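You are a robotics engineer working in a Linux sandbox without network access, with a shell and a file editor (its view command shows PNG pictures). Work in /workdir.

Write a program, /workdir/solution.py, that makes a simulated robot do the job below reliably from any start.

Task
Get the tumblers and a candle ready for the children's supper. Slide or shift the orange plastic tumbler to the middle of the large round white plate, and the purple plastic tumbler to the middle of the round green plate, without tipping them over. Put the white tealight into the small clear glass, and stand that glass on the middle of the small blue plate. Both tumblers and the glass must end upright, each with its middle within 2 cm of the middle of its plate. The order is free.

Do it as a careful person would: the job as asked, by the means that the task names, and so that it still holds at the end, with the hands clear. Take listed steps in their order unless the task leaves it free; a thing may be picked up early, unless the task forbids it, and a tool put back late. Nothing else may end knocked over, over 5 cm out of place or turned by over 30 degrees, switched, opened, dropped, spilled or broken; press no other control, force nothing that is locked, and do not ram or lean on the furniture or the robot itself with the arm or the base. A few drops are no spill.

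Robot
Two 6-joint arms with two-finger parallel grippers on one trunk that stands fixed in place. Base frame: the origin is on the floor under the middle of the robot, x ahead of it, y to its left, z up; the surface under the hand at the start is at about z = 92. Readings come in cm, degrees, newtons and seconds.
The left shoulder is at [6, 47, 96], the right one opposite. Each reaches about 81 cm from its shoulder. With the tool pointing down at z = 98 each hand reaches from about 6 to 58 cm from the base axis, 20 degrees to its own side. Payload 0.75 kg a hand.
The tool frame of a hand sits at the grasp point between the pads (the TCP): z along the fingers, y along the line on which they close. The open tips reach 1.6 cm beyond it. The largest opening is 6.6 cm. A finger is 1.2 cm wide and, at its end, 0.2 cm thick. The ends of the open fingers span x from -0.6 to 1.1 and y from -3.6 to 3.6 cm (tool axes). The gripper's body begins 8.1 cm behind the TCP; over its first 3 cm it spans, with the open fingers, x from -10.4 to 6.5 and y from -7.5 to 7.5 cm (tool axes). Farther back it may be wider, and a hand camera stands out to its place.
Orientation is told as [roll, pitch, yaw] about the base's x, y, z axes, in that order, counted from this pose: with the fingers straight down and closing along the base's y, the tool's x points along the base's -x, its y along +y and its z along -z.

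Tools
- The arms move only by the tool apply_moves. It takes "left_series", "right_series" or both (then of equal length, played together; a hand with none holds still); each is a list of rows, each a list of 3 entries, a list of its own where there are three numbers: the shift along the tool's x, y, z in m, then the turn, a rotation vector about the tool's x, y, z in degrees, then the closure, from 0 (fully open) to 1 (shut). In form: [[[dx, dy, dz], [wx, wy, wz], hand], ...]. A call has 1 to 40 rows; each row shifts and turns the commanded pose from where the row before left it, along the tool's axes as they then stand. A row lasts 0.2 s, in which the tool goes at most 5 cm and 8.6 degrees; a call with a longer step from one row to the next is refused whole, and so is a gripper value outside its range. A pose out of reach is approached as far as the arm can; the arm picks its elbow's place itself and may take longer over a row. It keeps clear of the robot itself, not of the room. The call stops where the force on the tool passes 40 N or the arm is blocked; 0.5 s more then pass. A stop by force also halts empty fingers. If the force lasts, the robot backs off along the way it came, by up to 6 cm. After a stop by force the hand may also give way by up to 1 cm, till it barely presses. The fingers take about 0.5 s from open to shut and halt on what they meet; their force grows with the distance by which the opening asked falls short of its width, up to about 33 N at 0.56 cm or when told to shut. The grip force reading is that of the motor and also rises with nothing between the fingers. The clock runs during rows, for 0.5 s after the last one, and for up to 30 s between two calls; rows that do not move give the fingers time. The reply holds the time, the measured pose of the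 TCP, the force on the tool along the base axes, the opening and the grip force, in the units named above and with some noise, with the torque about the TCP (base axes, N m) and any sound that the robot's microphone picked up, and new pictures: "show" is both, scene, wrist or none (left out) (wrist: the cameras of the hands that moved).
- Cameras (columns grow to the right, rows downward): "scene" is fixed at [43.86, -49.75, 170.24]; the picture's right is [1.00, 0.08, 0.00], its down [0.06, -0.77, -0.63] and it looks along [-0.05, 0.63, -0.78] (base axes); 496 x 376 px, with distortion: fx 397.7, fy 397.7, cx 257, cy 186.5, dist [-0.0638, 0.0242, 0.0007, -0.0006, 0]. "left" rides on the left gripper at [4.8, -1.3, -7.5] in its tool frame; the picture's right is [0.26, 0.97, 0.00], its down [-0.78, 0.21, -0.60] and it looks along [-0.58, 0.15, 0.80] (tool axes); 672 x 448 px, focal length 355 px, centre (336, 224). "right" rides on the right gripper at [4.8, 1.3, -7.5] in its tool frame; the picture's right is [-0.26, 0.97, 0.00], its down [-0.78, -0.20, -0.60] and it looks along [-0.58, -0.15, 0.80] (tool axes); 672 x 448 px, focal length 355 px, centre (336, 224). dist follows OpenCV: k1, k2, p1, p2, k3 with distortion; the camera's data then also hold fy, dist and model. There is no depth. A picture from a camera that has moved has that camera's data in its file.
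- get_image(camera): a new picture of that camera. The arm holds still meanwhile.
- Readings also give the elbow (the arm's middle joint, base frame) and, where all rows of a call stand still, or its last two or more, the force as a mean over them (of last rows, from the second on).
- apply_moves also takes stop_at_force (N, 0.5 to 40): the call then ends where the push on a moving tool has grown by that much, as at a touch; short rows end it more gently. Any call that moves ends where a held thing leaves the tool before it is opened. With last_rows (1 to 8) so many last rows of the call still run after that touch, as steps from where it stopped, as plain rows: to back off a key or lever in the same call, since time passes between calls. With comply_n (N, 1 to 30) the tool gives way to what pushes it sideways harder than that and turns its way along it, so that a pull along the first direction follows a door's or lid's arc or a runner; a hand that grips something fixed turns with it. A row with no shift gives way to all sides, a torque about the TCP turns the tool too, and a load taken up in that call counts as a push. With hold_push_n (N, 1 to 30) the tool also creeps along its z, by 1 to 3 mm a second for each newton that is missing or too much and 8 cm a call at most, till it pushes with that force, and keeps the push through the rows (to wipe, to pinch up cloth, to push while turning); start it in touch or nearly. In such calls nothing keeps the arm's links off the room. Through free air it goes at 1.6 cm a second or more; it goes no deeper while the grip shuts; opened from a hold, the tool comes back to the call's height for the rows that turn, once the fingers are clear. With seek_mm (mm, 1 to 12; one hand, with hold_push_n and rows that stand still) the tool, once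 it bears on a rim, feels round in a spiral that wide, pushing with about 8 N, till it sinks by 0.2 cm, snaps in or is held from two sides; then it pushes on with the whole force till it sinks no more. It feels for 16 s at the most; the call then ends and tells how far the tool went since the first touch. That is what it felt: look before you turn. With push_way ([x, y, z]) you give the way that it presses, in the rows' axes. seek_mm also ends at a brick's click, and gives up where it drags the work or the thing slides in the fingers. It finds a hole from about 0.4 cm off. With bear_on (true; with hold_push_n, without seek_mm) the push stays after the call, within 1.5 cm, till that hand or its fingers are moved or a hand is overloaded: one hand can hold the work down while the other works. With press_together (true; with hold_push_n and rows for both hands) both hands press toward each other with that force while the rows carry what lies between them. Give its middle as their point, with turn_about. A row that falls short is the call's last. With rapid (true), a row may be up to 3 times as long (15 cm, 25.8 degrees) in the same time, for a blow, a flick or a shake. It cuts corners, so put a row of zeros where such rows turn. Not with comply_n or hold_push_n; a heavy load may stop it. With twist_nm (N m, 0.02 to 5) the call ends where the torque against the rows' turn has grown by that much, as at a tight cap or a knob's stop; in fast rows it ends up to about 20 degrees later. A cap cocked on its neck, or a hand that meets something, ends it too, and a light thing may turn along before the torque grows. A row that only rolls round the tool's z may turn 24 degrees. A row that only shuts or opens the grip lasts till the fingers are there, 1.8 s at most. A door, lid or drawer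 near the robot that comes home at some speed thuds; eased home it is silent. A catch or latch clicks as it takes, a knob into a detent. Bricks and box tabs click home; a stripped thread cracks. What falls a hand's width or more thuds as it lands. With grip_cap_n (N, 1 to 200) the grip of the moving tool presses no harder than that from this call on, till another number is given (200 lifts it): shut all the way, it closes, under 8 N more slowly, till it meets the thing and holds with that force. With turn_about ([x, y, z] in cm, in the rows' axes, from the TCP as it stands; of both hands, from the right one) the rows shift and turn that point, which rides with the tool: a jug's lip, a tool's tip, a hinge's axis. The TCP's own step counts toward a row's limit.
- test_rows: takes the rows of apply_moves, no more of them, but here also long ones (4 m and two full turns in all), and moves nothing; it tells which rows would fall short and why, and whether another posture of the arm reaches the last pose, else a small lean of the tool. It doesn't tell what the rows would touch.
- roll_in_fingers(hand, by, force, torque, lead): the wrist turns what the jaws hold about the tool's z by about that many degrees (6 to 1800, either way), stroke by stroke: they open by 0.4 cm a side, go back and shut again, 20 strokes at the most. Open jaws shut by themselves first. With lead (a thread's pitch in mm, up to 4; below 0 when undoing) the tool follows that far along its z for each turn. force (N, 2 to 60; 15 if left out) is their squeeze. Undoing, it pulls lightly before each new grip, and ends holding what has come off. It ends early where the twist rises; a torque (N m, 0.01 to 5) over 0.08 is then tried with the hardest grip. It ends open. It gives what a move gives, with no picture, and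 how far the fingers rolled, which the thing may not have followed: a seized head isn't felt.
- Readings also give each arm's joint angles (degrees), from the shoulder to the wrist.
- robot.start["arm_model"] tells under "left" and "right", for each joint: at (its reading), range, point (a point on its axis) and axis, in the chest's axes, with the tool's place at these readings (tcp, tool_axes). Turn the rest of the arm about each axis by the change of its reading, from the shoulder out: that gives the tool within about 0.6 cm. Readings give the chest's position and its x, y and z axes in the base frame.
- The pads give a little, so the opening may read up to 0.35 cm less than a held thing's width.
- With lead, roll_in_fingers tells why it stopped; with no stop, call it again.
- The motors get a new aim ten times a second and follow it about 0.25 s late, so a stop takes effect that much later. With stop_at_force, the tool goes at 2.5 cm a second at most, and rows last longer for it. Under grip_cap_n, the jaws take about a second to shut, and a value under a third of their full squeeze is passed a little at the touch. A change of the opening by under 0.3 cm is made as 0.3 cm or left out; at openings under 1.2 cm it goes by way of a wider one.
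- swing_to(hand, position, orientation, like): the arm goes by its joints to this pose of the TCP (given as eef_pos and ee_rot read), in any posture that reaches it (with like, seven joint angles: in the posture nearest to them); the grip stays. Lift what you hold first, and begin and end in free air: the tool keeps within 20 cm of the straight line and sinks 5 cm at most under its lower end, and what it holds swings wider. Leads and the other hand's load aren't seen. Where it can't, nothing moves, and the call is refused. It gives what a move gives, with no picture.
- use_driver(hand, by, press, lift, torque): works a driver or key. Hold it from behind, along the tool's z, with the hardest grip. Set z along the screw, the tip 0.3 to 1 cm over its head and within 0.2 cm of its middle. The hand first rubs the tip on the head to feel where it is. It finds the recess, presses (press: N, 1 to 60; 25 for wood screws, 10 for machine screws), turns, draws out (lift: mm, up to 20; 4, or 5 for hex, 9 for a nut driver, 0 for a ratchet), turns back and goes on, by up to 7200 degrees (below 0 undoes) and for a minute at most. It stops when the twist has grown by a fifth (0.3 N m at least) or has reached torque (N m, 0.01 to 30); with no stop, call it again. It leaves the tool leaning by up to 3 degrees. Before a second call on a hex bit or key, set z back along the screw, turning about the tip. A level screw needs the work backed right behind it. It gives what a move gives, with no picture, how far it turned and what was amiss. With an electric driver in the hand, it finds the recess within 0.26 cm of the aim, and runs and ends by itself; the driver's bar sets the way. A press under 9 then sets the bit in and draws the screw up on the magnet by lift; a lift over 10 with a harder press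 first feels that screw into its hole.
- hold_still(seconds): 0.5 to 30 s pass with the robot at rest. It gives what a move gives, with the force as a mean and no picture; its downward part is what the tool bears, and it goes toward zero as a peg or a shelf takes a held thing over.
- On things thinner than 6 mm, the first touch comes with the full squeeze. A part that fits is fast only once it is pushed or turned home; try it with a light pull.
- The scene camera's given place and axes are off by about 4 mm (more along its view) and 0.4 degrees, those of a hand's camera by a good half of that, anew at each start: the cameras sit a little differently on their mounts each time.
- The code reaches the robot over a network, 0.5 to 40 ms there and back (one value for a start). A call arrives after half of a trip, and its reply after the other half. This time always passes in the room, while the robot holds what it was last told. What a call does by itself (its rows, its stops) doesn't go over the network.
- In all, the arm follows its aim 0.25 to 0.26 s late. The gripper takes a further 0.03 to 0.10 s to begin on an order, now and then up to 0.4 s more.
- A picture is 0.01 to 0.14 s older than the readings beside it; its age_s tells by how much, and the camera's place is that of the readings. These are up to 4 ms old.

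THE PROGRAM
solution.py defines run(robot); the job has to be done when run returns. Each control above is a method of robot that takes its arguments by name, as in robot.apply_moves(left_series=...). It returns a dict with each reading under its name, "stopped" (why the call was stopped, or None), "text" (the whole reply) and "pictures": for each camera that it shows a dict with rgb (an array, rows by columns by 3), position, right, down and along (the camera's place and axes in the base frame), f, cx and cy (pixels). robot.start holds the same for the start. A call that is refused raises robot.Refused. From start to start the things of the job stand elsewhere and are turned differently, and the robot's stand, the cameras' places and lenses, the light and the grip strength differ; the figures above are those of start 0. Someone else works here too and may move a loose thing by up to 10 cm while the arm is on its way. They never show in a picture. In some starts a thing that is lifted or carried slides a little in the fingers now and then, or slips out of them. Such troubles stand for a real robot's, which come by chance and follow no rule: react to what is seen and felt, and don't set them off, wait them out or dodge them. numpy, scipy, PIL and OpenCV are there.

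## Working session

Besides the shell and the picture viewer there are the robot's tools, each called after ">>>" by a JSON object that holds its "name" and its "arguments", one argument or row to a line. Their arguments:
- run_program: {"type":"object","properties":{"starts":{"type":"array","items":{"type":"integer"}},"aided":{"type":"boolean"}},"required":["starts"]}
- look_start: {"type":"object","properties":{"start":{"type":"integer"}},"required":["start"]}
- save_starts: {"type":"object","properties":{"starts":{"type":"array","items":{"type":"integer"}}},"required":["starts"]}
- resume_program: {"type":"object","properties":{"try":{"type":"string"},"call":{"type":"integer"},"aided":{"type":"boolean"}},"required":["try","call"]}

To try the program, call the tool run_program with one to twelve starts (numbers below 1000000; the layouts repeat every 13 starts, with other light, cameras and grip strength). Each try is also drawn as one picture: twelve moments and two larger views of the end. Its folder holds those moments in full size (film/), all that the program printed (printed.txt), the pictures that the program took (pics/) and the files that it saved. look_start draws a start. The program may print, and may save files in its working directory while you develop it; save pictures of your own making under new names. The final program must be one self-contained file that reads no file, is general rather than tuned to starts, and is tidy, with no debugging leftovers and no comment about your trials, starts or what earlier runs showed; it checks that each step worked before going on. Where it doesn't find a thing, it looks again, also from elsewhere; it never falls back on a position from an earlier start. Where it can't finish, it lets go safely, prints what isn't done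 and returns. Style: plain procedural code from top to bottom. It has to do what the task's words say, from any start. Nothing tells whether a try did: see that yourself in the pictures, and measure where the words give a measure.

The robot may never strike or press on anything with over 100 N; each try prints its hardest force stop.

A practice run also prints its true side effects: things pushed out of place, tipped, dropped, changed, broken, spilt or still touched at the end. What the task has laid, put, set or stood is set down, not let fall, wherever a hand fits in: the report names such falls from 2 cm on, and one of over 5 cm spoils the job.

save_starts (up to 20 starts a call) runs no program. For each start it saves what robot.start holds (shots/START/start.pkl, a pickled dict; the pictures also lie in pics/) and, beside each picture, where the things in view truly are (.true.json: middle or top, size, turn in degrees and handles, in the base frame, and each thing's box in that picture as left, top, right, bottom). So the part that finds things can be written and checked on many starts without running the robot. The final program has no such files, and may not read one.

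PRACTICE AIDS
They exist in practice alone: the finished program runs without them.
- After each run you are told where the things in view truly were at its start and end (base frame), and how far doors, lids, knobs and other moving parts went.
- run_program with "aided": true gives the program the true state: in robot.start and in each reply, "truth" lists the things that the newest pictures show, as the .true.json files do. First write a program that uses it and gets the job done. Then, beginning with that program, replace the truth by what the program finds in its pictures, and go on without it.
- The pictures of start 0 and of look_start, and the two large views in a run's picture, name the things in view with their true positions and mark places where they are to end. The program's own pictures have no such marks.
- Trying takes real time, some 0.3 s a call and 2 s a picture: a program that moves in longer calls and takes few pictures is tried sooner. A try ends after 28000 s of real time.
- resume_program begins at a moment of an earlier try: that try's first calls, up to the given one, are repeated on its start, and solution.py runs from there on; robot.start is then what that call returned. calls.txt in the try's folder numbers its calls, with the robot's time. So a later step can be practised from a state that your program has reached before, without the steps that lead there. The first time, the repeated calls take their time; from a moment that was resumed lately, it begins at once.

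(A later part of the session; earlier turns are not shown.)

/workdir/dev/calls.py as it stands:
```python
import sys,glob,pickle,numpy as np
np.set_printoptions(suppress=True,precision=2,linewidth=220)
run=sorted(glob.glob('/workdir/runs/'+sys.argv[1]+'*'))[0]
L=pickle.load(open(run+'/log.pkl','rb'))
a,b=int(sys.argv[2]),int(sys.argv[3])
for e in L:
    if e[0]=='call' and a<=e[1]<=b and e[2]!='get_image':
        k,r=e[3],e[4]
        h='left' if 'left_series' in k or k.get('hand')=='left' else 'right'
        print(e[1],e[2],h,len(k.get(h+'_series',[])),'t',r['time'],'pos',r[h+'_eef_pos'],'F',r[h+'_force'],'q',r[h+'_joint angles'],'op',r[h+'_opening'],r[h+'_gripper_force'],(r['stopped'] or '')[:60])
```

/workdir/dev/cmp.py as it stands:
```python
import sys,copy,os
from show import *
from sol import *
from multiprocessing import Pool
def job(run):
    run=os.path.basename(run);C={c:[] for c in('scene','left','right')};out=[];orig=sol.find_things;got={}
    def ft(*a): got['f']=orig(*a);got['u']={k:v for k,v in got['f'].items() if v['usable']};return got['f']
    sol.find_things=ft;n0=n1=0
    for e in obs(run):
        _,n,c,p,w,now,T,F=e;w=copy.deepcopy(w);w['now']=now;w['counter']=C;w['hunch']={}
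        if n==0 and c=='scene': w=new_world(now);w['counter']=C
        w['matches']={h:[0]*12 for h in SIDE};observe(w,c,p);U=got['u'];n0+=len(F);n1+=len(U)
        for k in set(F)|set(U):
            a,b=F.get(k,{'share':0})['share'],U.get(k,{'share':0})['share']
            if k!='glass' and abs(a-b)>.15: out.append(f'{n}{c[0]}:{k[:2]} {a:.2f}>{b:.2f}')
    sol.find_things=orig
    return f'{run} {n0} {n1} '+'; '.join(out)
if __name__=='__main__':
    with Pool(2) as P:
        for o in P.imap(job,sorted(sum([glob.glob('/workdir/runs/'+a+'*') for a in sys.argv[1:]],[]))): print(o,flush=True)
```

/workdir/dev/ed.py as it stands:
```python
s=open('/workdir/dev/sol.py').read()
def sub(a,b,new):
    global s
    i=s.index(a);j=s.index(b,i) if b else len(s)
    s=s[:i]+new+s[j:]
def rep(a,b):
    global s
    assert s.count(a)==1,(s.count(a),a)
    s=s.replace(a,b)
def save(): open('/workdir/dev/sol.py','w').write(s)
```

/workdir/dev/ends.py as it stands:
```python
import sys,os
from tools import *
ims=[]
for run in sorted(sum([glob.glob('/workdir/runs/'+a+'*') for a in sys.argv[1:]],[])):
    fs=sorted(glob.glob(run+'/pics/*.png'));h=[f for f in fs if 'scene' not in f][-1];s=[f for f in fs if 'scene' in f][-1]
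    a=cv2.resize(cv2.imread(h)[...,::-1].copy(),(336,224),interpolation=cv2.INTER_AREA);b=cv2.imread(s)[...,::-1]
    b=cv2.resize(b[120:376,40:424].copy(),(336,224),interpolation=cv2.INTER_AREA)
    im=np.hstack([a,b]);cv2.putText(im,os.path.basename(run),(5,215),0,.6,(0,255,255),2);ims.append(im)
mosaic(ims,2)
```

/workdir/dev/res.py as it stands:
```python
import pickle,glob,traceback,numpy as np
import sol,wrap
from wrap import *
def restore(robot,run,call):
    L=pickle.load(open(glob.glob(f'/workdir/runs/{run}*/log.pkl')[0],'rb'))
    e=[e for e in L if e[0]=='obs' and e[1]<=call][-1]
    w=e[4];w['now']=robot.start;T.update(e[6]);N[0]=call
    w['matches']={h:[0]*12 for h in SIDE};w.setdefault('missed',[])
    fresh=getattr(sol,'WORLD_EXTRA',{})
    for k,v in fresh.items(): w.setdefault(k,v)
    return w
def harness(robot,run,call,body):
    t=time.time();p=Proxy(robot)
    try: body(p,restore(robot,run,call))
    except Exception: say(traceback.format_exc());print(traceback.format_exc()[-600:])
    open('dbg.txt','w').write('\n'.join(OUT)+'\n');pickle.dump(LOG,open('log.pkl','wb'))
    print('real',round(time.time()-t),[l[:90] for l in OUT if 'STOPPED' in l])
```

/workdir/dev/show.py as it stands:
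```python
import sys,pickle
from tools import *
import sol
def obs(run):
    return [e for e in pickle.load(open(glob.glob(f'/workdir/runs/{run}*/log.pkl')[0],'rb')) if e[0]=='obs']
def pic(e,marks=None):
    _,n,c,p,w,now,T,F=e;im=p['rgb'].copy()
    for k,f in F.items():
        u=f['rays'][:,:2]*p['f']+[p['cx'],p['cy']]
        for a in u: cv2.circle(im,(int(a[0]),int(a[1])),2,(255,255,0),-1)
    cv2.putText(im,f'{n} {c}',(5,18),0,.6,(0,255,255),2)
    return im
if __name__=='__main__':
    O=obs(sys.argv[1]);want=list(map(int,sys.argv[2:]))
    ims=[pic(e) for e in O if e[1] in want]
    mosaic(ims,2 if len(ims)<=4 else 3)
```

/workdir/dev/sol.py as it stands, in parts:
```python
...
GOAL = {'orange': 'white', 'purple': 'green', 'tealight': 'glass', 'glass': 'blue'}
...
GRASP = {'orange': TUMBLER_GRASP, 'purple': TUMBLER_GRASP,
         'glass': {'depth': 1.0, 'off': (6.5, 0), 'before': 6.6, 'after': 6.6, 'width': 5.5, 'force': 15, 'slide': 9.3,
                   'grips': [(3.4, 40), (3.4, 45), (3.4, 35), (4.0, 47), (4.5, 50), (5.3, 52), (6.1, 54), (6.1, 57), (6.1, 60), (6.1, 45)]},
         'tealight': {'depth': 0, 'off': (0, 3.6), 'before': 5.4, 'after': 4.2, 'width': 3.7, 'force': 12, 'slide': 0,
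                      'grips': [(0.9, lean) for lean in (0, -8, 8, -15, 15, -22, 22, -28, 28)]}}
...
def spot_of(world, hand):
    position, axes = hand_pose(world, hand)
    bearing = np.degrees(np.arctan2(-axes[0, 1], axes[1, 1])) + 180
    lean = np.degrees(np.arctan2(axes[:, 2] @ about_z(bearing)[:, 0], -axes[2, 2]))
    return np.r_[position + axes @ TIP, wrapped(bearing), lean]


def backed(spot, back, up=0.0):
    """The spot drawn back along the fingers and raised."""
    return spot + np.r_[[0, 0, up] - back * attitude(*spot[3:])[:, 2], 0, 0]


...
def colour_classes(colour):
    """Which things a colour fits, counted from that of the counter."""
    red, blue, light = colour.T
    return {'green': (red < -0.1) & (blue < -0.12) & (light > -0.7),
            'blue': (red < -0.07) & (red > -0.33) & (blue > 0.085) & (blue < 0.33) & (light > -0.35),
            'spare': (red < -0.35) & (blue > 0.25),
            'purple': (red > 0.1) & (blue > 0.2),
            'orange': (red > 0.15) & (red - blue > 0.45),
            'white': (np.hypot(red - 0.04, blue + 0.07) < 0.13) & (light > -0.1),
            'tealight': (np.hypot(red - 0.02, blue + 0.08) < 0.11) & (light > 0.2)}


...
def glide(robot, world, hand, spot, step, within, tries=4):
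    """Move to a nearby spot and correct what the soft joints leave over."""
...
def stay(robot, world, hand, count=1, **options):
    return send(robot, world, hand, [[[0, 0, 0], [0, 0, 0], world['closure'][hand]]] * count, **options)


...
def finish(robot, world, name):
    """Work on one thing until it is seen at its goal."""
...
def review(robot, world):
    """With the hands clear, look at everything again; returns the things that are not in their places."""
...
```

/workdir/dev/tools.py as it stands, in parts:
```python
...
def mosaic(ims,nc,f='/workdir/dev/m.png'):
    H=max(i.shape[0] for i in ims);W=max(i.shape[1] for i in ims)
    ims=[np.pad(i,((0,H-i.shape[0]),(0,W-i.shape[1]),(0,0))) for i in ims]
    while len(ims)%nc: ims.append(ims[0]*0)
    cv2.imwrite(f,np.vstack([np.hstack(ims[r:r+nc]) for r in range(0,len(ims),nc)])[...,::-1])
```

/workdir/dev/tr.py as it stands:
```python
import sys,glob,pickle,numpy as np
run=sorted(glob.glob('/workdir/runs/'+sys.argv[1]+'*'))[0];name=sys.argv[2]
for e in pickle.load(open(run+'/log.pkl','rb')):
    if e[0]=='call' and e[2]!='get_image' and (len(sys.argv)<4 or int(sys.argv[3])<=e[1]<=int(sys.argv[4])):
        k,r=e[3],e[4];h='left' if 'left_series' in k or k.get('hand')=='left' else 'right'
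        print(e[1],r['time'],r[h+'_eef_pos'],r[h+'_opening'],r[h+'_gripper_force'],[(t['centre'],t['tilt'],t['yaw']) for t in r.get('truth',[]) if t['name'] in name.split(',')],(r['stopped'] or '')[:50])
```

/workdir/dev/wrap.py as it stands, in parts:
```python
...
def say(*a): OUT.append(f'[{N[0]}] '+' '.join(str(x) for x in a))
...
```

```bash
cd /workdir/runs; echo 31; grep -B4 -A5 '] lose' 020_start31/dbg.txt | cut -c1-200; echo 35; grep -B2 -A12 SLID 020_start35/dbg.txt | grep -v glide | cut -c1-200; echo 37; sed -n '/PLAN purple/,/PLAN tealight/p' 020_start37/dbg.txt | grep -v glide | cut -c1-170; echo 42; grep -B2 -A3 STOPPED 020_start42/dbg.txt | grep -v text | cut -c1-170; cd ../dev; rm -f m.png; python ends.py 020_start33 020_start34 020_start35 020_start36 020_start37 020_start38 020_start40 020_start42
```

```text
31
[48]   glide True [ 42.8 -12.   94.7 -40.   40.8] off [ 0.2  -0.05  0.2  -0.02  0.87] lead [-0.3 -0.7  0.7 -0.1 -0.1  0. ] op 5.86 8.0
[48] lower [] None t 76.3
[50]   glide True [ 39.5  -9.3  99.3 -40.1  41. ] off [-0.06  0.01 -1.02  0.04 -1.33] lead [-0.3 -3.1  0.4  0.4 -0.2 -0.4] op 6.59 0.0
[51]   obs left gr(0.47,1.00)[42.2,-11.2,91.9] [-0.5, 0.2, -0.4, 3.0, -0.1, 2.8, -0.6, -0.6, 0.0]
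[51] lose ['purple'] None t 80.1
[51] let_go [] None t 80.1
[52] travel ['left'] True t 86.4
[53]   obs scene wh(0.89,0.97)[41.9,33.0,91.9] gr(0.81,0.81)[42.2,-11.2,91.9] bl(1.00,1.00)[66.2,14.8,92.0] or(0.94,0.94)[42.2,33.0,92.6] pu(0.97,0.97)[42.1,-11.6,92.5] sp(0.61,0.61)[64.1,31.2,92.0] t
[53] finish ['purple'] None t 86.4
[53] PLAN tealight [44.5  13.27 98.96] ('left', array([0. , 0. , 0.9]), array([ 27.11,   8.21,  92.93, 120.  ,   0.  ]), array([-60.,  30.,  75.,  -3.,  75.,  -3.]))
35
[106]   take {'hand': 'right', 'name': 'glass', 'lean': np.float64(39.5687549657543), 'offset': array([ 0.62, -0.07,  2.5 ]), 'opening': 5.34, 'filled': np.True_, 'slid': False}
[108] SLID {'hand': 'right', 'name': 'glass', 'lean': np.float64(39.5687549657543), 'offset': array([ 0.62, -0.07,  4.73]), 'opening': 5.58, 'filled': np.True_, 'slid': True}
[108]   go_along False [ 39.66 -23.48  97.9   49.91  39.57] [ 57.86 -17.88  97.9   50.    39.57] 11
[113]   go_along True [ 39.8  -23.49 100.13  49.52  39.57] [ 57.86 -17.88 100.13  50.    39.57] 11
[114]   obs right bl(0.56,0.80)[57.4,-18.3,91.9] gl(0.72,0.93)[57.4,-18.5,95.2] te(1.00,1.00)[57.5,-18.5,95.9] [-0.2, -0.3, -0.1, 2.4, 2.3, -0.2, 0.9, -0.4, 0.2]
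[114]   load {'hand': 'right', 'name': 'glass', 'lean': np.float64(39.5687549657543), 'offset': array([0.74, 0.01, 5.05]), 'opening': 5.58, 'filled': np.True_, 'slid': True}
[114] carry [] [ 57.87 -17.69  97.45  50.    39.57] t 177.5
[116] lower [] None t 181.1
[119]   obs right wh(0.28,1.00)[41.8,4.1,91.9] bl(0.58,1.00)[57.4,-18.3,91.8] gl(0.67,1.00)[57.9,-17.8,92.6] te(0.69,0.69)[57.6,-18.3,93.6] [-0.0, -0.2, 0.1, 1.7, 2.2, 0.6, 1.0, -0.3, 0.2]
[119] let_go [] None t 184.9
37
[23] PLAN purple [ 47.54 -38.53  92.48] ('right', array([0.77, 0.  , 2.28]), array([ 48.36, -35.27,  94.8 ,   0.  ,  40.  ]), array([  22.,    7.,  113.,  -31.,   24., -1
[24] travel ['right'] True t 44.4
[25]   obs right gr(0.69,0.96)[47.5,-38.6,92.0] bl(0.83,1.00)[61.5,-16.4,91.9] pu(0.92,0.92)[47.5,-35.2,92.6] sp(0.31,1.00)[69.6,3.7,92.0] [0.7, 0.2, -0.5, -3.6, 2.1, 0.4
[27]   obs right gr(0.44,1.00)[47.5,-38.6,91.9] bl(0.31,1.00)[61.5,-16.4,91.9] pu(0.69,0.93)[47.4,-35.2,92.6] [0.7, 0.2, -0.5, -3.5, 2.2, 0.5, 0.8, -0.2, -0.0]
[29]   obs right gr(0.39,1.00)[47.5,-38.6,91.9] pu(0.58,0.95)[47.4,-35.2,92.6] [0.7, 0.2, -0.5, -3.6, 2.3, 0.6, 0.8, -0.1, 0.0]
[31]   obs right pu(0.53,1.00)[47.4,-35.2,92.6] [0.7, 0.2, -0.5, -3.5, 2.3, 0.5, 0.8, -0.1, -0.0]
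[32] come_to ['right', 'purple'] True t 55.7
[33]   take {'hand': 'right', 'name': 'purple', 'lean': np.float64(40.25599240389031), 'offset': array([0.98, 0.11, 2.31]), 'opening': 5.83, 'filled': False, 'slid': Fals
[36]   go_along True [ 48.41 -35.1   95.73  -0.02  40.26] [ 48.45 -38.45  95.73   0.    40.26] 3
[37]   obs right  [0.7, 0.2, -0.5, -3.5, 2.3, 0.5, 0.8, -0.1, -0.0]
[38]   obs scene wh(1.00,1.00)[47.5,5.8,91.9] gr(0.83,0.91)[47.5,-38.6,91.9] bl(1.00,1.00)[61.6,-16.4,91.9] or(1.00,1.00)[47.6,6.1,92.5] pu(0.75,0.75)[47.3,-38.4,93.6] sp
[38]   load {'hand': 'right', 'name': 'purple', 'lean': np.float64(40.25599240389031), 'offset': array([0.98, 0.11, 2.31]), 'opening': 5.69, 'filled': False, 'slid': Fals
[38] carry [] [ 48.51 -38.45  94.73   0.    40.26] t 62.2
[39] lower [] None t 64.8
[42]   obs right gr(0.44,0.84)[47.7,-38.5,91.9] pu(0.56,0.91)[46.9,-38.6,92.6] [0.7, 0.2, -0.5, -3.7, 2.2, 0.5, 1.0, -0.1, -0.1]
[42] let_go [] None t 68.5
[42] finish ['purple'] None t 68.5
[42] PLAN tealight [ 41.99 -18.18  98.9 ] ('right', array([0. , 0. , 0.9]), array([  34.98,  -15.89,   92.92, -180.  ,    0.  ]), array([47., 26., 81.,  4., 71., 47.]))
42
[93]   load {'hand': 'right', 'name': 'glass', 'lean': np.float64(45.07657606379896), 'offset': array([ 0.88, -0.18,  2.65]), 'opening': 5.3, 'filled': np.True_, 'slid': 
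[93] carry [] [67.97 -7.04 95.06 20.   45.08] t 166.0
[94] STOPPED apply_moves stopped in row 4 (right hand): the force on the tool passed its limit at 40 N (the readings are from after the stop); the commanded pose is now t
[96]   glide True [68.  -7.  96.1 20.  45.1] off [-0.23 -0.02 -0.01 -0.11 -0.66] lead [-0.1  0.2 -1.7  0.2  0.8  0.2] op 5.3 13.9
[97]   glide True [68.  -7.  94.8 20.  45.1] off [ 0.19 -0.01  0.81 -0.33  0.6 ] lead [-0.1 -0.   0.9  0.  -0.8  0.2] op 5.3 13.2
```

View /workdir/dev/m.png

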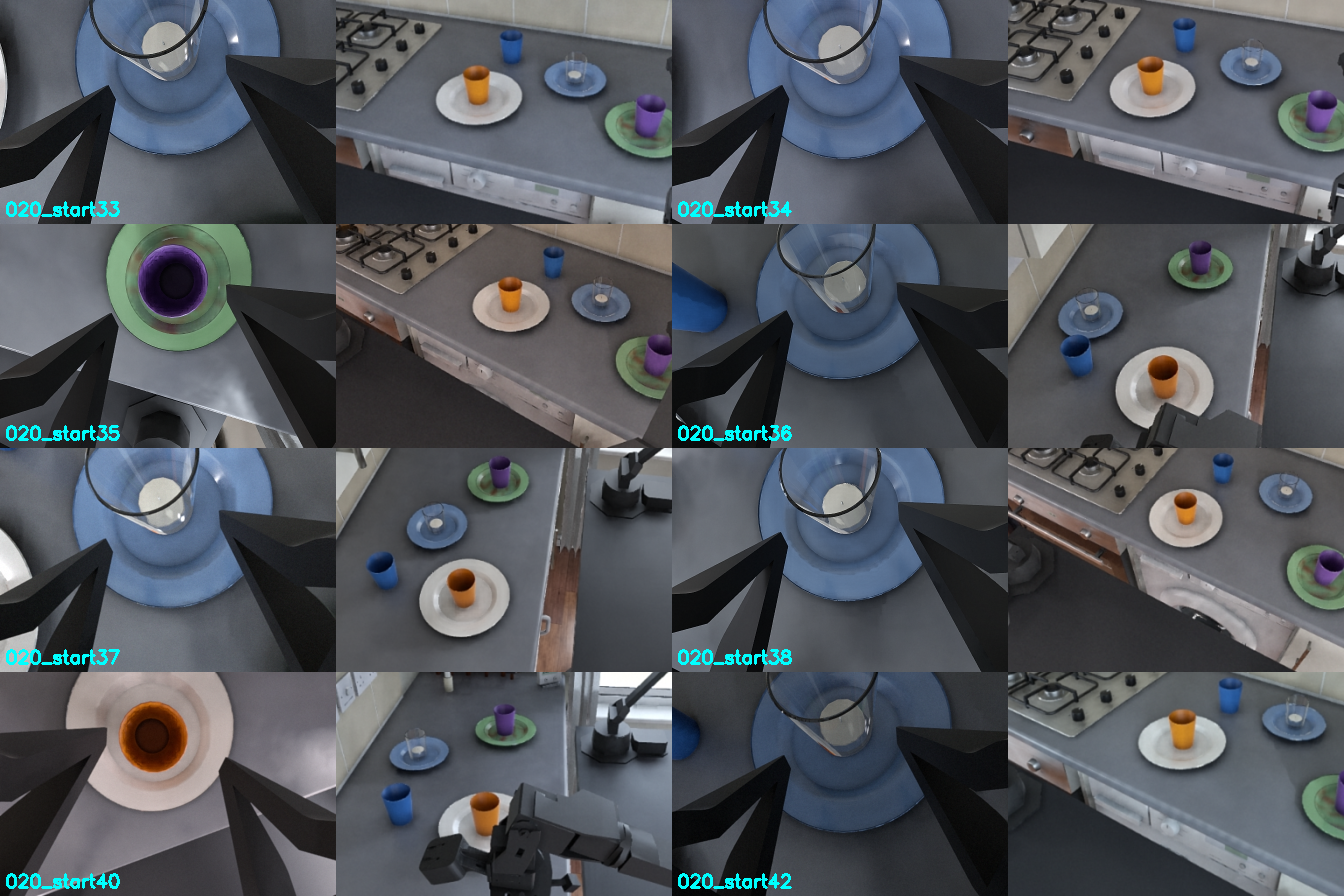

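```bash
cd /workdir/dev; python - <<'E'
from show import *
ims=[]
for r,ns in (('020_start31',(40,41,42,45,46,51)),('020_start37',(31,37,42))):
    O=[e for e in obs(r) if e[1] in ns and e[2]!='scene']
    if r.endswith('31'): O=O[-3:]
    ims+=[cv2.resize(pic(e),(448,299),interpolation=cv2.INTER_AREA) for e in O]
mosaic(ims,3)
E
python calls.py 020_start37 32 42 | cut -c1-60,60-200 | sed 's/apply_moves //; s/q \[.*\] op/op/'; python calls.py 020_start31 41 51 | sed 's/apply_moves //; s/q \[.*\] op/op/'; python marks.py 020_start31:51:purple >/tmp/mk.txt; cat /tmp/mk.txt; python - <<'E'
from show import *
ims=[]
for r,ns in (('020_start31',(40,41,42,45,46,51)),('020_start37',(31,37,42))):
    O=[e for e in obs(r) if e[1] in ns and e[2]!='scene']
    if r.endswith('31'): O=O[-3:]
    ims+=[cv2.resize(pic(e),(448,299),interpolation=cv2.INTER_AREA) for e in O]
mosaic(ims,3)
E
```

```text
32 right 6 t 55.7 pos [46.03, -34.63, 95.77] F [-11.9, -4.5, 1.1] op 6.6 0.1 
33 right 4 t 57.6 pos [46.22, -34.62, 95.89] F [-7.2, -3.1, -0.2] op 5.83 8.9 
34 right 2 t 58.6 pos [46.07, -34.81, 96.15] F [1.0, -0.9, -11.4] op 5.83 9.3 
35 right 2 t 59.5 pos [46.24, -34.55, 96.72] F [1.7, 0.3, -9.2] op 5.83 8.3 
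36 right 5 t 61.5 pos [46.32, -37.8, 96.74] F [13.5, 4.8, -2.4] op 5.69 9.0 
37 right 1 t 62.2 pos [46.31, -37.81, 96.74] F [12.8, 6.2, -3.6] op 5.69 9.5 
39 right 6 t 64.8 pos [46.4, -38.05, 95.88] F [1.5, 2.2, 7.6] op 5.69 8.6 
40 right 2 t 65.9 pos [46.33, -38.04, 95.79] F [-3.1, -0.1, 2.6] op 6.58 0.1 
41 right 7 t 67.8 pos [42.28, -38.11, 100.49] F [13.4, 4.3, -1.4] op 6.58 0.0 
42 right 1 t 68.5 pos [42.11, -38.09, 100.41] F [10.9, 2.2, -2.8] op 6.58 0.0 
41 left 2 t 68.3 pos [42.03, -7.06, 96.03] F [-2.3, 6.1, -7.1] op 5.89 9.2 
42 left 1 t 69.0 pos [42.04, -7.12, 96.22] F [-1.2, 1.3, -8.4] op 5.89 8.5 
43 left 2 t 70.0 pos [42.3, -7.31, 96.76] F [-0.1, 1.1, -5.6] op 5.86 8.5 
44 left 5 t 71.5 pos [42.29, -10.35, 97.75] F [-14.5, 26.5, -6.6] op 5.86 8.6 
45 left 1 t 72.2 pos [42.3, -10.38, 97.79] F [-13.3, 26.5, -5.7] op 5.86 8.6 
47 left 2 t 74.6 pos [42.15, -10.55, 96.9] F [-9.5, 18.5, -2.2] op 5.86 8.3 
48 left 6 t 76.3 pos [42.19, -10.68, 95.62] F [10.5, -17.0, 11.0] op 5.86 8.0 
49 left 2 t 77.5 pos [42.01, -10.55, 95.09] F [-1.2, 3.4, 2.2] op 6.59 0.0 
50 left 7 t 79.4 pos [38.7, -7.78, 98.98] F [12.9, -22.9, 0.4] op 6.59 0.0 
51 left 1 t 80.1 pos [38.68, -7.74, 98.94] F [12.9, -23.2, 0.8] op 6.59 0.0 
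020_start31:51:purple [ 41.85 -11.46] 0.93 {'xy': array([ 42.24, -11.6 ]), 'share': np.float64(0.22), 'of_visible': np.float64(0.53), 'score': np.float64(0.69)}
```

View /workdir/dev/m.png

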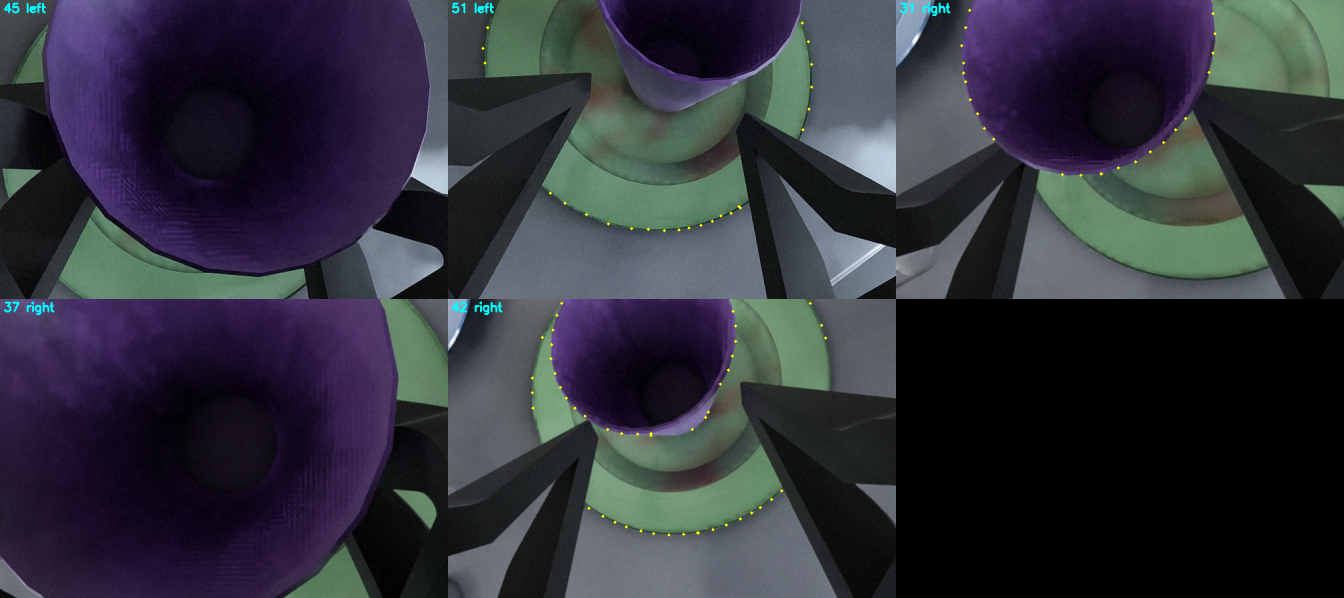

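```bash
cd /workdir/dev; python - <<'E'
from ed import *
rep("""'purple': (red > 0.1) & (blue > 0.2),""","""'purple': (red > 0.05) & (blue > 0.1) & (red + blue > 0.22),""")
save()
E
sed -i "s/if k!='glass' and abs(a-b)>.15/if k=='purple' and abs(a-b)>.1/" cmp.py; python cmp.py 020 019
```

```text
019_start21 103 104 3s:pu 0.64>0.81
019_start26 89 89 
019_start27 79 79 
019_start28 147 147 6r:pu 0.56>0.69
019_start29 119 119 45s:pu 0.58>0.72; 52r:pu 0.00>0.28
019_start30 99 99 
020_start31 98 99 51l:pu 0.00>0.31
020_start32 97 96 59l:pu 0.28>0.00
020_start33 92 92 
020_start34 95 94 
020_start35 108 108 
020_start36 119 120 
020_start37 92 92 
020_start38 91 91 
020_start39 96 96 
020_start40 119 118 
020_start41 129 128 
020_start42 105 107 5l:pu 0.00>0.36
```

```bash
cd /workdir; grep -n "PLAN" runs/020_start33/dbg.txt runs/020_start32/dbg.txt runs/020_start38/dbg.txt | cut -c1-70; cat > dev/inject.py <<'E'
from res import *
def make_body(drop,refuse,leg=1):
    def body(robot,w):
        left=dict(drop);ref=set(refuse);fo=sol.follow;pm=sol.plan_move
        def follow(robot,world,hand,path,step):
            n=world['held']
            r=fo(robot,world,hand,path,step)
            if step==1.5 and n in left:
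                left[n]-=1
                if left[n]<=0:
                    del left[n];say('INJECT drop',n,spot_of(world,hand))
                    robot.apply_moves(**{hand+'_series':[[[0,0,0],[0,0,0],0.0]]*2})
                    sol.glide.__call__
                    c=world['closure'][hand];world['closure'][hand]=0.0
                    sol.glide(robot,world,hand,backed(spot_of(world,hand),*GRASP[n]['off']),1.2,0.6)
                    world['closure'][hand]=c;sol.stay(robot,world,hand,4)
            return r
        def plan(world,name,goal):
            if name in ref: ref.discard(name);say('INJECT refuse',name);return None
            return pm(world,name,goal)
        sol.follow=follow;sol.plan_move=plan
        undone=list(GOAL)
        for _ in range(3):
            for name in undone: sol.finish(robot,w,name)
            undone=sol.review(robot,w)
            if not undone: break
        print('undone',undone,[l[:60] for l in OUT if 'PLAN' in l or 'INJECT' in l or '] lose' in l])
    return body
E
```

```text
runs/020_start33/dbg.txt:6:[2] PLAN orange [42.26  3.28 92.5 ] ('right
runs/020_start33/dbg.txt:32:[24] PLAN purple [ 42.54 -41.16  92.47] ('
runs/020_start33/dbg.txt:56:[42] PLAN tealight [ 44.58 -23.33  98.95] 
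runs/020_start33/dbg.txt:79:[68] PLAN glass [ 58.23 -20.16  92.41] ('r
runs/020_start32/dbg.txt:6:[2] PLAN orange [41.7  26.93 92.49] ('left'
runs/020_start32/dbg.txt:34:[29] PLAN purple [ 41.84 -17.41  92.5 ] ('
runs/020_start32/dbg.txt:59:[49] PLAN tealight [28.19 -0.4  98.95] ('l
runs/020_start32/dbg.txt:85:[77] PLAN glass [57.34  3.59 92.47] ('left
runs/020_start38/dbg.txt:6:[2] PLAN orange [42.41  6.71 92.5 ] ('right
runs/020_start38/dbg.txt:30:[24] PLAN purple [ 42.44 -37.32  92.48] ('
runs/020_start38/dbg.txt:54:[43] PLAN tealight [ 33.04 -16.57  98.91] 
runs/020_start38/dbg.txt:77:[64] PLAN glass [ 67.28 -17.54  92.48] ('r
```

```bash
cd /workdir; sed -i '/sol.glide.__call__/d' dev/inject.py; cat > solution.py <<'E'
import sys
sys.path.insert(0,'/workdir/dev')
from inject import *
def run(robot): harness(robot,'020_start33',42,make_body({'tealight':1,'glass':2},['tealight']))
E
```

```text
(no output)
```

>>> {"name": "resume_program", "arguments": {
  "try": "020_start33",
  "call": 42,
  "aided": true
}}

```text
start 33: the program ran to its end; ended at 237 s after 94 calls; force stops 0; side effects: none; picture: runs/021_start33/film.png
truly, at the start (base frame, cm): orange beaker middle [42.0, -1.6, 96.8], turned -90.0 degrees; plate5 top [42.0, 2.9, 92.5], turned -90.0 degrees; purple beaker middle [42.0, -37.8, 96.8], turned -90.0 degrees; dirty plate top [42.0, -41.1, 92.5], turned -90.0 degrees; tealight middle [29.3, -15.3, 92.7], turned -72.0 degrees; juice glass middle [43.9, -23.5, 96.0], turned 3.0 degrees; side plate4 top [57.7, -20.3, 92.5], turned 178.0 degrees; gas hob front left knob middle [35.5, 36.5, 94.0], turned to 0.0 degrees (shut 0.0, open 160.0); green plate middle [42.0, -41.1, 93.1], turned -90.0 degrees; gas hob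 back left knob middle [47.2, 36.5, 94.0], turned to 0.0 degrees (shut 0.0, open 160.0); oven temperature dial middle [21.8, 44.0, 81.2], turned to 0.0 degrees (shut 0.0, open 250.0); gas hob back right knob middle [58.8, 36.5, 94.0], turned to 0.0 degrees (shut 0.0, open 160.0); washing machine start button middle [27.1, -27.1, 76.7], slid to -0.0 (shut 0.0, open 0.2); side plate middle [57.7, -20.3, 93.1], turned 178.0 degrees; washing machine power button middle [27.1, -22.1, 76.7], slid to -0.0 (shut 0.0, open 0.2)
truly, at the end (base frame, cm): orange beaker middle [42.1, 3.2, 96.8], turned -91.0 degrees; plate5 top [42.0, 2.8, 92.5], turned -90.0 degrees; purple beaker middle [42.3, -41.2, 96.8], turned -90.0 degrees; dirty plate top [42.0, -41.1, 92.5], turned -90.0 degrees; juice glass middle [57.8, -20.1, 96.5], turned 3.0 degrees; side plate4 top [57.7, -20.3, 92.5], turned 178.0 degrees; gas hob front left knob middle [35.5, 36.5, 94.0], turned to 0.0 degrees (shut 0.0, open 160.0); green plate middle [42.0, -41.1, 93.1], turned -90.0 degrees; gas hob back left knob middle [47.2, 36.5, 94.0], turned to 0.0 degrees (shut 0.0, open 160.0); oven temperature dial middle [21.8, 44.0, 81.2], turned to 0.0 degrees (shut 0.0, open 250.0); gas hob back right knob middle [58.8, 36.5, 94.0], turned to 0.0 degrees (shut 0.0, open 160.0); room thermostat middle [28.6, -83.2, 96.8], turned -152.0 degrees; thermostat plus button middle [26.0, -82.6, 95.2], slid to -0.0 (shut 0.0, open 0.2)
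truly, parts that move: gas hob front left knob turns from 0 (shut) to 160 (open) degrees: 0 at the start, 0 to 0 on the way, 0 at the end; gas hob back left knob turns from 0 (shut) to 160 (open) degrees: 0 at the start, 0 to 0 on the way, 0 at the end; oven temperature dial turns from 0 (shut) to 250 (open) degrees: 0 at the start, 0 to 0 on the way, 0 at the end; gas hob back right knob turns from 0 (shut) to 160 (open) degrees: 0 at the start, 0 to 0 on the way, 0 at the end; washing machine start button slides from 0 (shut) to 2 (open) mm: -0 at the start, -0 to -0 on the way, -0 at the end; washing machine power button slides from 0 (shut) to 2 (open) mm: -0 at the start, -0 to -0 on the way, -0 at the end; washing machine program dial turns from 0 (shut) to 315 (open) degrees: 0 at the start, 0 to 0 on the way, 0 at the end; washing machine soap drawer slides from 0 (shut) to 180 (open) mm: 0 at the start, 0 to 0 on the way, 0 at the end
undone [] ['[42] INJECT refuse tealight', "[42] PLAN glass [ 31. -24.  92.] ('right', array([0.64, 0.  ", '[60] INJECT drop glass [ 33.82 -23.75  95.7   20.06  40.79]', "[66] PLAN tealight [ 32.6  -24.22  98.93] ('right', array([0", '[83] INJECT drop tealight [  31.21  -20.74  103.07 -149.94  ', "[90] PLAN tealight [ 32.59 -24.37  98.99] ('right', array([0", "[110] PLAN glass [ 57.75 -20.53  92.41] ('right', array([0.6"]
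real 630 []
```

```bash
cd /workdir/dev; python tr.py 021_start33 'tealight' 80 92 | cut -c1-120; python tr.py 021_start33 'tealight,juice glass' | tail -3 | cut -c1-160; cd ..; cat > solution.py <<'E'
import sys
sys.path.insert(0,'/workdir/dev')
from inject import *
def run(robot): harness(robot,'020_start32',49,make_body({'tealight':1,'glass':3},[]))
E
```

```text
80 137.8 [29.76, -15.55, 94.64] 3.63 9.7 [([29.4, -15.4, 92.8], 0, -72.0)] 
81 140.3 [29.68, -15.26, 104.17] 3.63 10.1 [([29.3, -15.2, 102.3], 0, -73.0)] 
82 141.5 [29.81, -15.48, 104.67] 3.63 9.9 [([29.5, -15.4, 102.8], 0, -72.0)] 
83 143.4 [31.58, -20.77, 104.67] 3.63 9.6 [([31.3, -20.7, 102.8], 0, -73.0)] 
84 144.5 [31.61, -20.79, 104.64] 6.59 0.0 [([31.0, -19.7, 92.7], 180, 118.0)] 
85 146.1 [31.6, -20.91, 108.36] 6.59 0.0 [([31.0, -19.7, 92.7], 180, 118.0)] 
86 151.2 [31.64, -20.87, 108.52] 0.0 0.0 [([31.0, -19.7, 92.7], 180, 118.0)] 
87 152.1 [31.62, -20.92, 108.56] 1.52 0.1 [([31.0, -19.7, 92.7], 180, 118.0)] 
88 153.2 [31.63, -20.91, 108.57] 3.0 0.1 [([31.0, -19.7, 92.7], 180, 118.0)] 
89 154.5 [31.64, -20.94, 112.2] 3.0 0.1 [([31.0, -19.7, 92.7], 180, 118.0)] 
90 155.2 [31.65, -20.92, 112.24] 3.0 0.1 [([31.0, -19.7, 92.7], 180, 118.0)] 
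91 162.5 [29.9, -21.34, 106.67] 3.0 0.0 [([31.0, -19.7, 92.7], 180, 118.0)] 
92 163.7 [29.87, -21.34, 106.66] 5.4 0.0 [([31.0, -19.7, 92.7], 180, 118.0)] 
133 232.3 [54.99, -24.0, 100.39] 6.59 0.1 [([57.7, -20.2, 94.1], 180, 118.0), ([57.8, -20.1, 96.5], 0, 3.0)] 
134 233.0 [54.97, -24.02, 100.39] 6.59 0.1 [([57.7, -20.2, 94.1], 180, 118.0), ([57.8, -20.1, 96.5], 0, 3.0)] 
135 236.8 [27.95, -48.5, 118.35] 6.59 0.1 [([57.7, -20.2, 94.1], 180, 118.0), ([57.8, -20.1, 96.5], 0, 3.0)] 
```

>>> {"name": "resume_program", "arguments": {
  "try": "020_start32",
  "call": 49,
  "aided": true
}}

```text
start 32: the program ran to its end; ended at 370 s after 157 calls; force stops 0; side effects: none; picture: runs/022_start32/film.png
truly, at the start (base frame, cm): orange beaker middle [42.0, 22.2, 96.8], turned -90.0 degrees; plate5 top [42.0, 26.7, 92.5], turned -90.0 degrees; purple beaker middle [42.0, -14.0, 96.8], turned -90.0 degrees; dirty plate top [42.0, -17.3, 92.5], turned -90.0 degrees; tealight middle [28.4, 7.6, 92.7], turned 105.0 degrees; juice glass middle [28.3, -0.5, 96.0], turned 144.0 degrees; side plate4 top [57.4, 3.5, 92.5], turned 93.0 degrees; dinner plate middle [42.0, 26.7, 93.1], turned -90.0 degrees; thermostat minus button middle [29.5, -75.7, 95.2], slid to -0.0 (shut 0.0, open 0.2); room thermostat middle [28.6, -78.2, 96.8], turned -152.0 degrees; gas hob front left knob middle [35.5, 41.5, 94.0], turned to 0.0 degrees (shut 0.0, open 160.0); green plate middle [42.0, -17.3, 93.1], turned -90.0 degrees; gas hob back left knob middle [47.2, 41.5, 94.0], turned to 0.0 degrees (shut 0.0, open 160.0); side plate middle [57.4, 3.5, 93.1], turned 93.0 degrees; washing machine soap drawer middle [33.5, 21.6, 77.1], slid to 0.0 (shut 0.0,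 open 18.0)
truly, at the end (base frame, cm): orange beaker middle [42.5, 26.5, 96.8], turned -93.0 degrees; plate5 top [42.0, 26.6, 92.5], turned -90.0 degrees; purple beaker middle [42.4, -17.2, 96.8], turned -90.0 degrees; tealight middle [57.8, 3.7, 94.1], turned -132.0 degrees; juice glass middle [57.7, 3.5, 96.5], turned 140.0 degrees; side plate4 top [57.4, 3.5, 92.5], turned 93.0 degrees; gas hob front left knob middle [35.5, 41.5, 94.0], turned to 0.0 degrees (shut 0.0, open 160.0); gas hob back left knob middle [47.2, 41.5, 94.0], turned to 0.0 degrees (shut 0.0, open 160.0); dinner plate middle [42.0, 26.6, 93.1], turned -90.0 degrees; room thermostat middle [28.6, -78.2, 96.8], turned -152.0 degrees; oven temperature dial middle [21.8, 49.0, 81.2], turned to 0.0 degrees (shut 0.0, open 250.0); gas hob back right knob middle [58.8, 41.5, 94.0], turned to 0.0 degrees (shut 0.0, open 160.0); black filling valve middle [44.0, -78.4, 97.0], turned to 0.0 degrees (shut 0.0, open 90.0); green plate middle [42.0, -17.3, 93.1], turned -90.0 degrees
truly, parts that move: thermostat minus button slides from 0 (shut) to 2 (open) mm: -0 at the start, -0 to -0 on the way, -0 at the end; gas hob front left knob turns from 0 (shut) to 160 (open) degrees: 0 at the start, 0 to 0 on the way, 0 at the end; gas hob back left knob turns from 0 (shut) to 160 (open) degrees: 0 at the start, 0 to 0 on the way, 0 at the end; washing machine soap drawer slides from 0 (shut) to 180 (open) mm: 0 at the start, 0 to 0 on the way, 0 at the end; gas hob back right knob turns from 0 (shut) to 160 (open) degrees: 0 at the start, 0 to 0 on the way, 0 at the end; oven temperature dial turns from 0 (shut) to 250 (open) degrees: 0 at the start, 0 to 0 on the way, 0 at the end; gas hob front right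 knob turns from 0 (shut) to 160 (open) degrees: 0 at the start, 0 to 0 on the way, 0 at the end; thermostat plus button slides from 0 (shut) to 2 (open) mm: -0 at the start, -0 to -0 on the way, -0 at the end
undone [] ["[49] PLAN tealight [28.19 -0.4  98.95] ('left', array([0. , ", '[66] INJECT drop tealight [ 28.07   3.05 103.04 119.75  -8.0', "[73] lose ['tealight'] None t 126.4", "[75] PLAN tealight [28.14 -0.33 98.96] ('left', array([0. , ", "[82] lose ['tealight'] None t 146.3", "[85] PLAN tealight [28.11 -0.32 98.99] ('left', array([0. , ", "[93] lose ['tealight'] None t 168.0", "[96] PLAN tealight [28.12 -0.32 98.99] ('left', array([0. , ", "[102] lose ['tealight'] None t 190.0", "[105] PLAN tealight [28.1  -0.31 98.99] ('left', array([0. ,", "[113] lose ['tealight'] None t 211.5", "[116] PLAN tealight [28.1  -0.28 98.99] ('left', array([0. ,", "[138] PLAN glass [57.48  3.6  92.36] ('left', array([0.64, 0", "[155] PLAN glass [57.48  3.61 92.36] ('left', array([0.64, 0", '[173] INJECT drop glass [ 46.31   1.5   98.22 -37.9   40.1 ]', "[179] PLAN glass [57.35  3.54 92.37] ('left', array([0.64, 0"]
real 827 []
```

```bash
cd /workdir/dev; python tr.py 022_start32 'tealight' 66 68 | cut -c1-120; sed -n '/INJECT drop tealight/,/^\[96\]/p' ../runs/022_start32/dbg.txt | grep -v "glide\|travel" | cut -c1-150; python - <<'E'
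from show import *
ims=[]
for r,ns in (('022_start32',(73,82,93,102,113)),('021_start33',(97,98,99))):
    O=[e for e in obs(r) if e[1] in ns and e[2]!='scene']
    if r.endswith('33'): O=O[-1:]
    ims+=[cv2.resize(pic(e),(448,299),interpolation=cv2.INTER_AREA) for e in O]
mosaic(ims,3)
E
```

```text
66 115.0 [28.67, 2.43, 104.32] 3.65 12.9 [([28.4, 2.9, 103.2], 0, 106.0)] 
67 116.2 [28.67, 2.36, 104.31] 6.55 0.0 [([29.5, 9.7, 92.7], 180, -132.0)] 
68 117.5 [28.65, 2.28, 107.87] 6.55 0.1 [([29.5, 9.7, 92.7], 180, -132.0)] 
[66] INJECT drop tealight [ 28.07   3.05 103.04 119.75  -8.05]
[69]   go_along False [ 28.12   7.76 102.61 119.51  -7.83] [ 27.98  -0.32 102.61 120.    -7.83] 6
[69] carry [] None t 121.7
[73]   obs left gr(0.44,1.00)[-0.0,-0.1,-0.1] bl(0.50,1.00)[-0.1,0.0,-0.0] pu(0.94,0.94)[-0.2,-0.1,0.7] gl(0.94,1.00)[-0.1,0.1,0.1] [0.6, -0.3, -0.2, 
[73] lose ['tealight'] None t 126.4
[73] let_go [] None t 126.4
[75]   obs scene wh(0.92,0.94)[-0.1,0.3,-0.1] gr(0.92,0.92)[-0.1,-0.1,-0.1] bl(1.00,1.00)[-0.1,0.0,-0.0] or(1.00,1.00)[-0.2,0.2,0.5] pu(0.83,0.83)[-0.
[75] PLAN tealight [28.14 -0.33 98.96] ('left', array([0. , 0. , 0.9]), array([ 29.32,   9.86,  92.9 , 100.  ,  -8.  ]), array([-58.,  27.,  82.,  -0.
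[78]   obs left gr(0.89,1.00)[-0.1,-0.1,-0.1] pu(0.97,0.97)[-0.2,-0.1,0.7] gl(0.67,0.67)[-0.2,0.2,0.1] te(0.83,0.83)[-0.2,0.1,0.0] [0.6, -0.4, 0.1, -3
[80]   obs left gr(0.83,0.94)[-0.1,-0.1,-0.1] pu(0.61,0.96)[-0.2,-0.1,0.7] gl(0.64,0.64)[-0.2,0.2,0.1] te(0.92,0.92)[-0.2,0.1,0.0] [0.6, -0.4, 0.2, -3
[82]   obs left gr(0.83,0.97)[-0.1,-0.1,-0.1] pu(0.47,1.00)[-0.2,-0.0,0.7] [0.5, -0.4, 0.1, -3.2, -0.6, -3.0, 0.1, 0.8, -0.1]
[82] lose ['tealight'] None t 146.3
[82] come_to ['left', 'tealight'] False t 146.3
[85]   obs scene wh(0.92,0.94)[-0.1,0.3,-0.1] gr(0.92,0.92)[-0.1,-0.1,-0.1] bl(1.00,1.00)[-0.1,0.0,-0.1] or(1.00,1.00)[-0.2,0.2,0.5] pu(0.86,0.86)[-0.
[85] PLAN tealight [28.11 -0.32 98.99] ('left', array([0. , 0. , 0.9]), array([ 29.27,   9.82,  92.94, 140.  ,  -8.  ]), array([-60.,  26.,  81.,   6.
[87]   obs left gr(0.36,1.00)[-0.1,-0.1,-0.1] bl(0.81,0.94)[-0.1,0.0,-0.1] or(0.44,0.89)[-0.2,0.2,0.5] te(1.00,1.00)[-0.1,0.2,-0.0] [0.5, -0.5, 0.1, -
[89]   obs left gr(0.42,1.00)[-0.1,-0.1,-0.1] bl(0.53,0.68)[2.0,-0.4,-0.1] or(0.31,1.00)[-0.2,0.2,0.5] te(0.83,0.83)[-0.1,0.2,-0.1] [0.1, -0.5, 0.2, -
[91]   obs left gr(0.39,1.00)[-0.1,-0.1,-0.1] te(0.78,0.78)[-0.1,0.2,-0.1] [0.2, -0.6, 0.1, -1.8, -0.6, -3.4, -0.2, 0.7, -0.3]
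[93]   obs left  [0.2, -0.6, 0.1, -1.8, -0.6, -3.4, -0.2, 0.7, -0.3]
[93] lose ['tealight'] None t 168.0
[93] come_to ['left', 'tealight'] False t 168.0
[96]   obs scene wh(0.92,0.94)[-0.1,0.3,-0.1] gr(0.92,0.92)[-0.1,-0.1,-0.1] bl(1.00,1.00)[-0.0,-0.0,-0.1] or(0.97,0.97)[-0.2,0.2,0.5] pu(0.83,0.83)[-0
```

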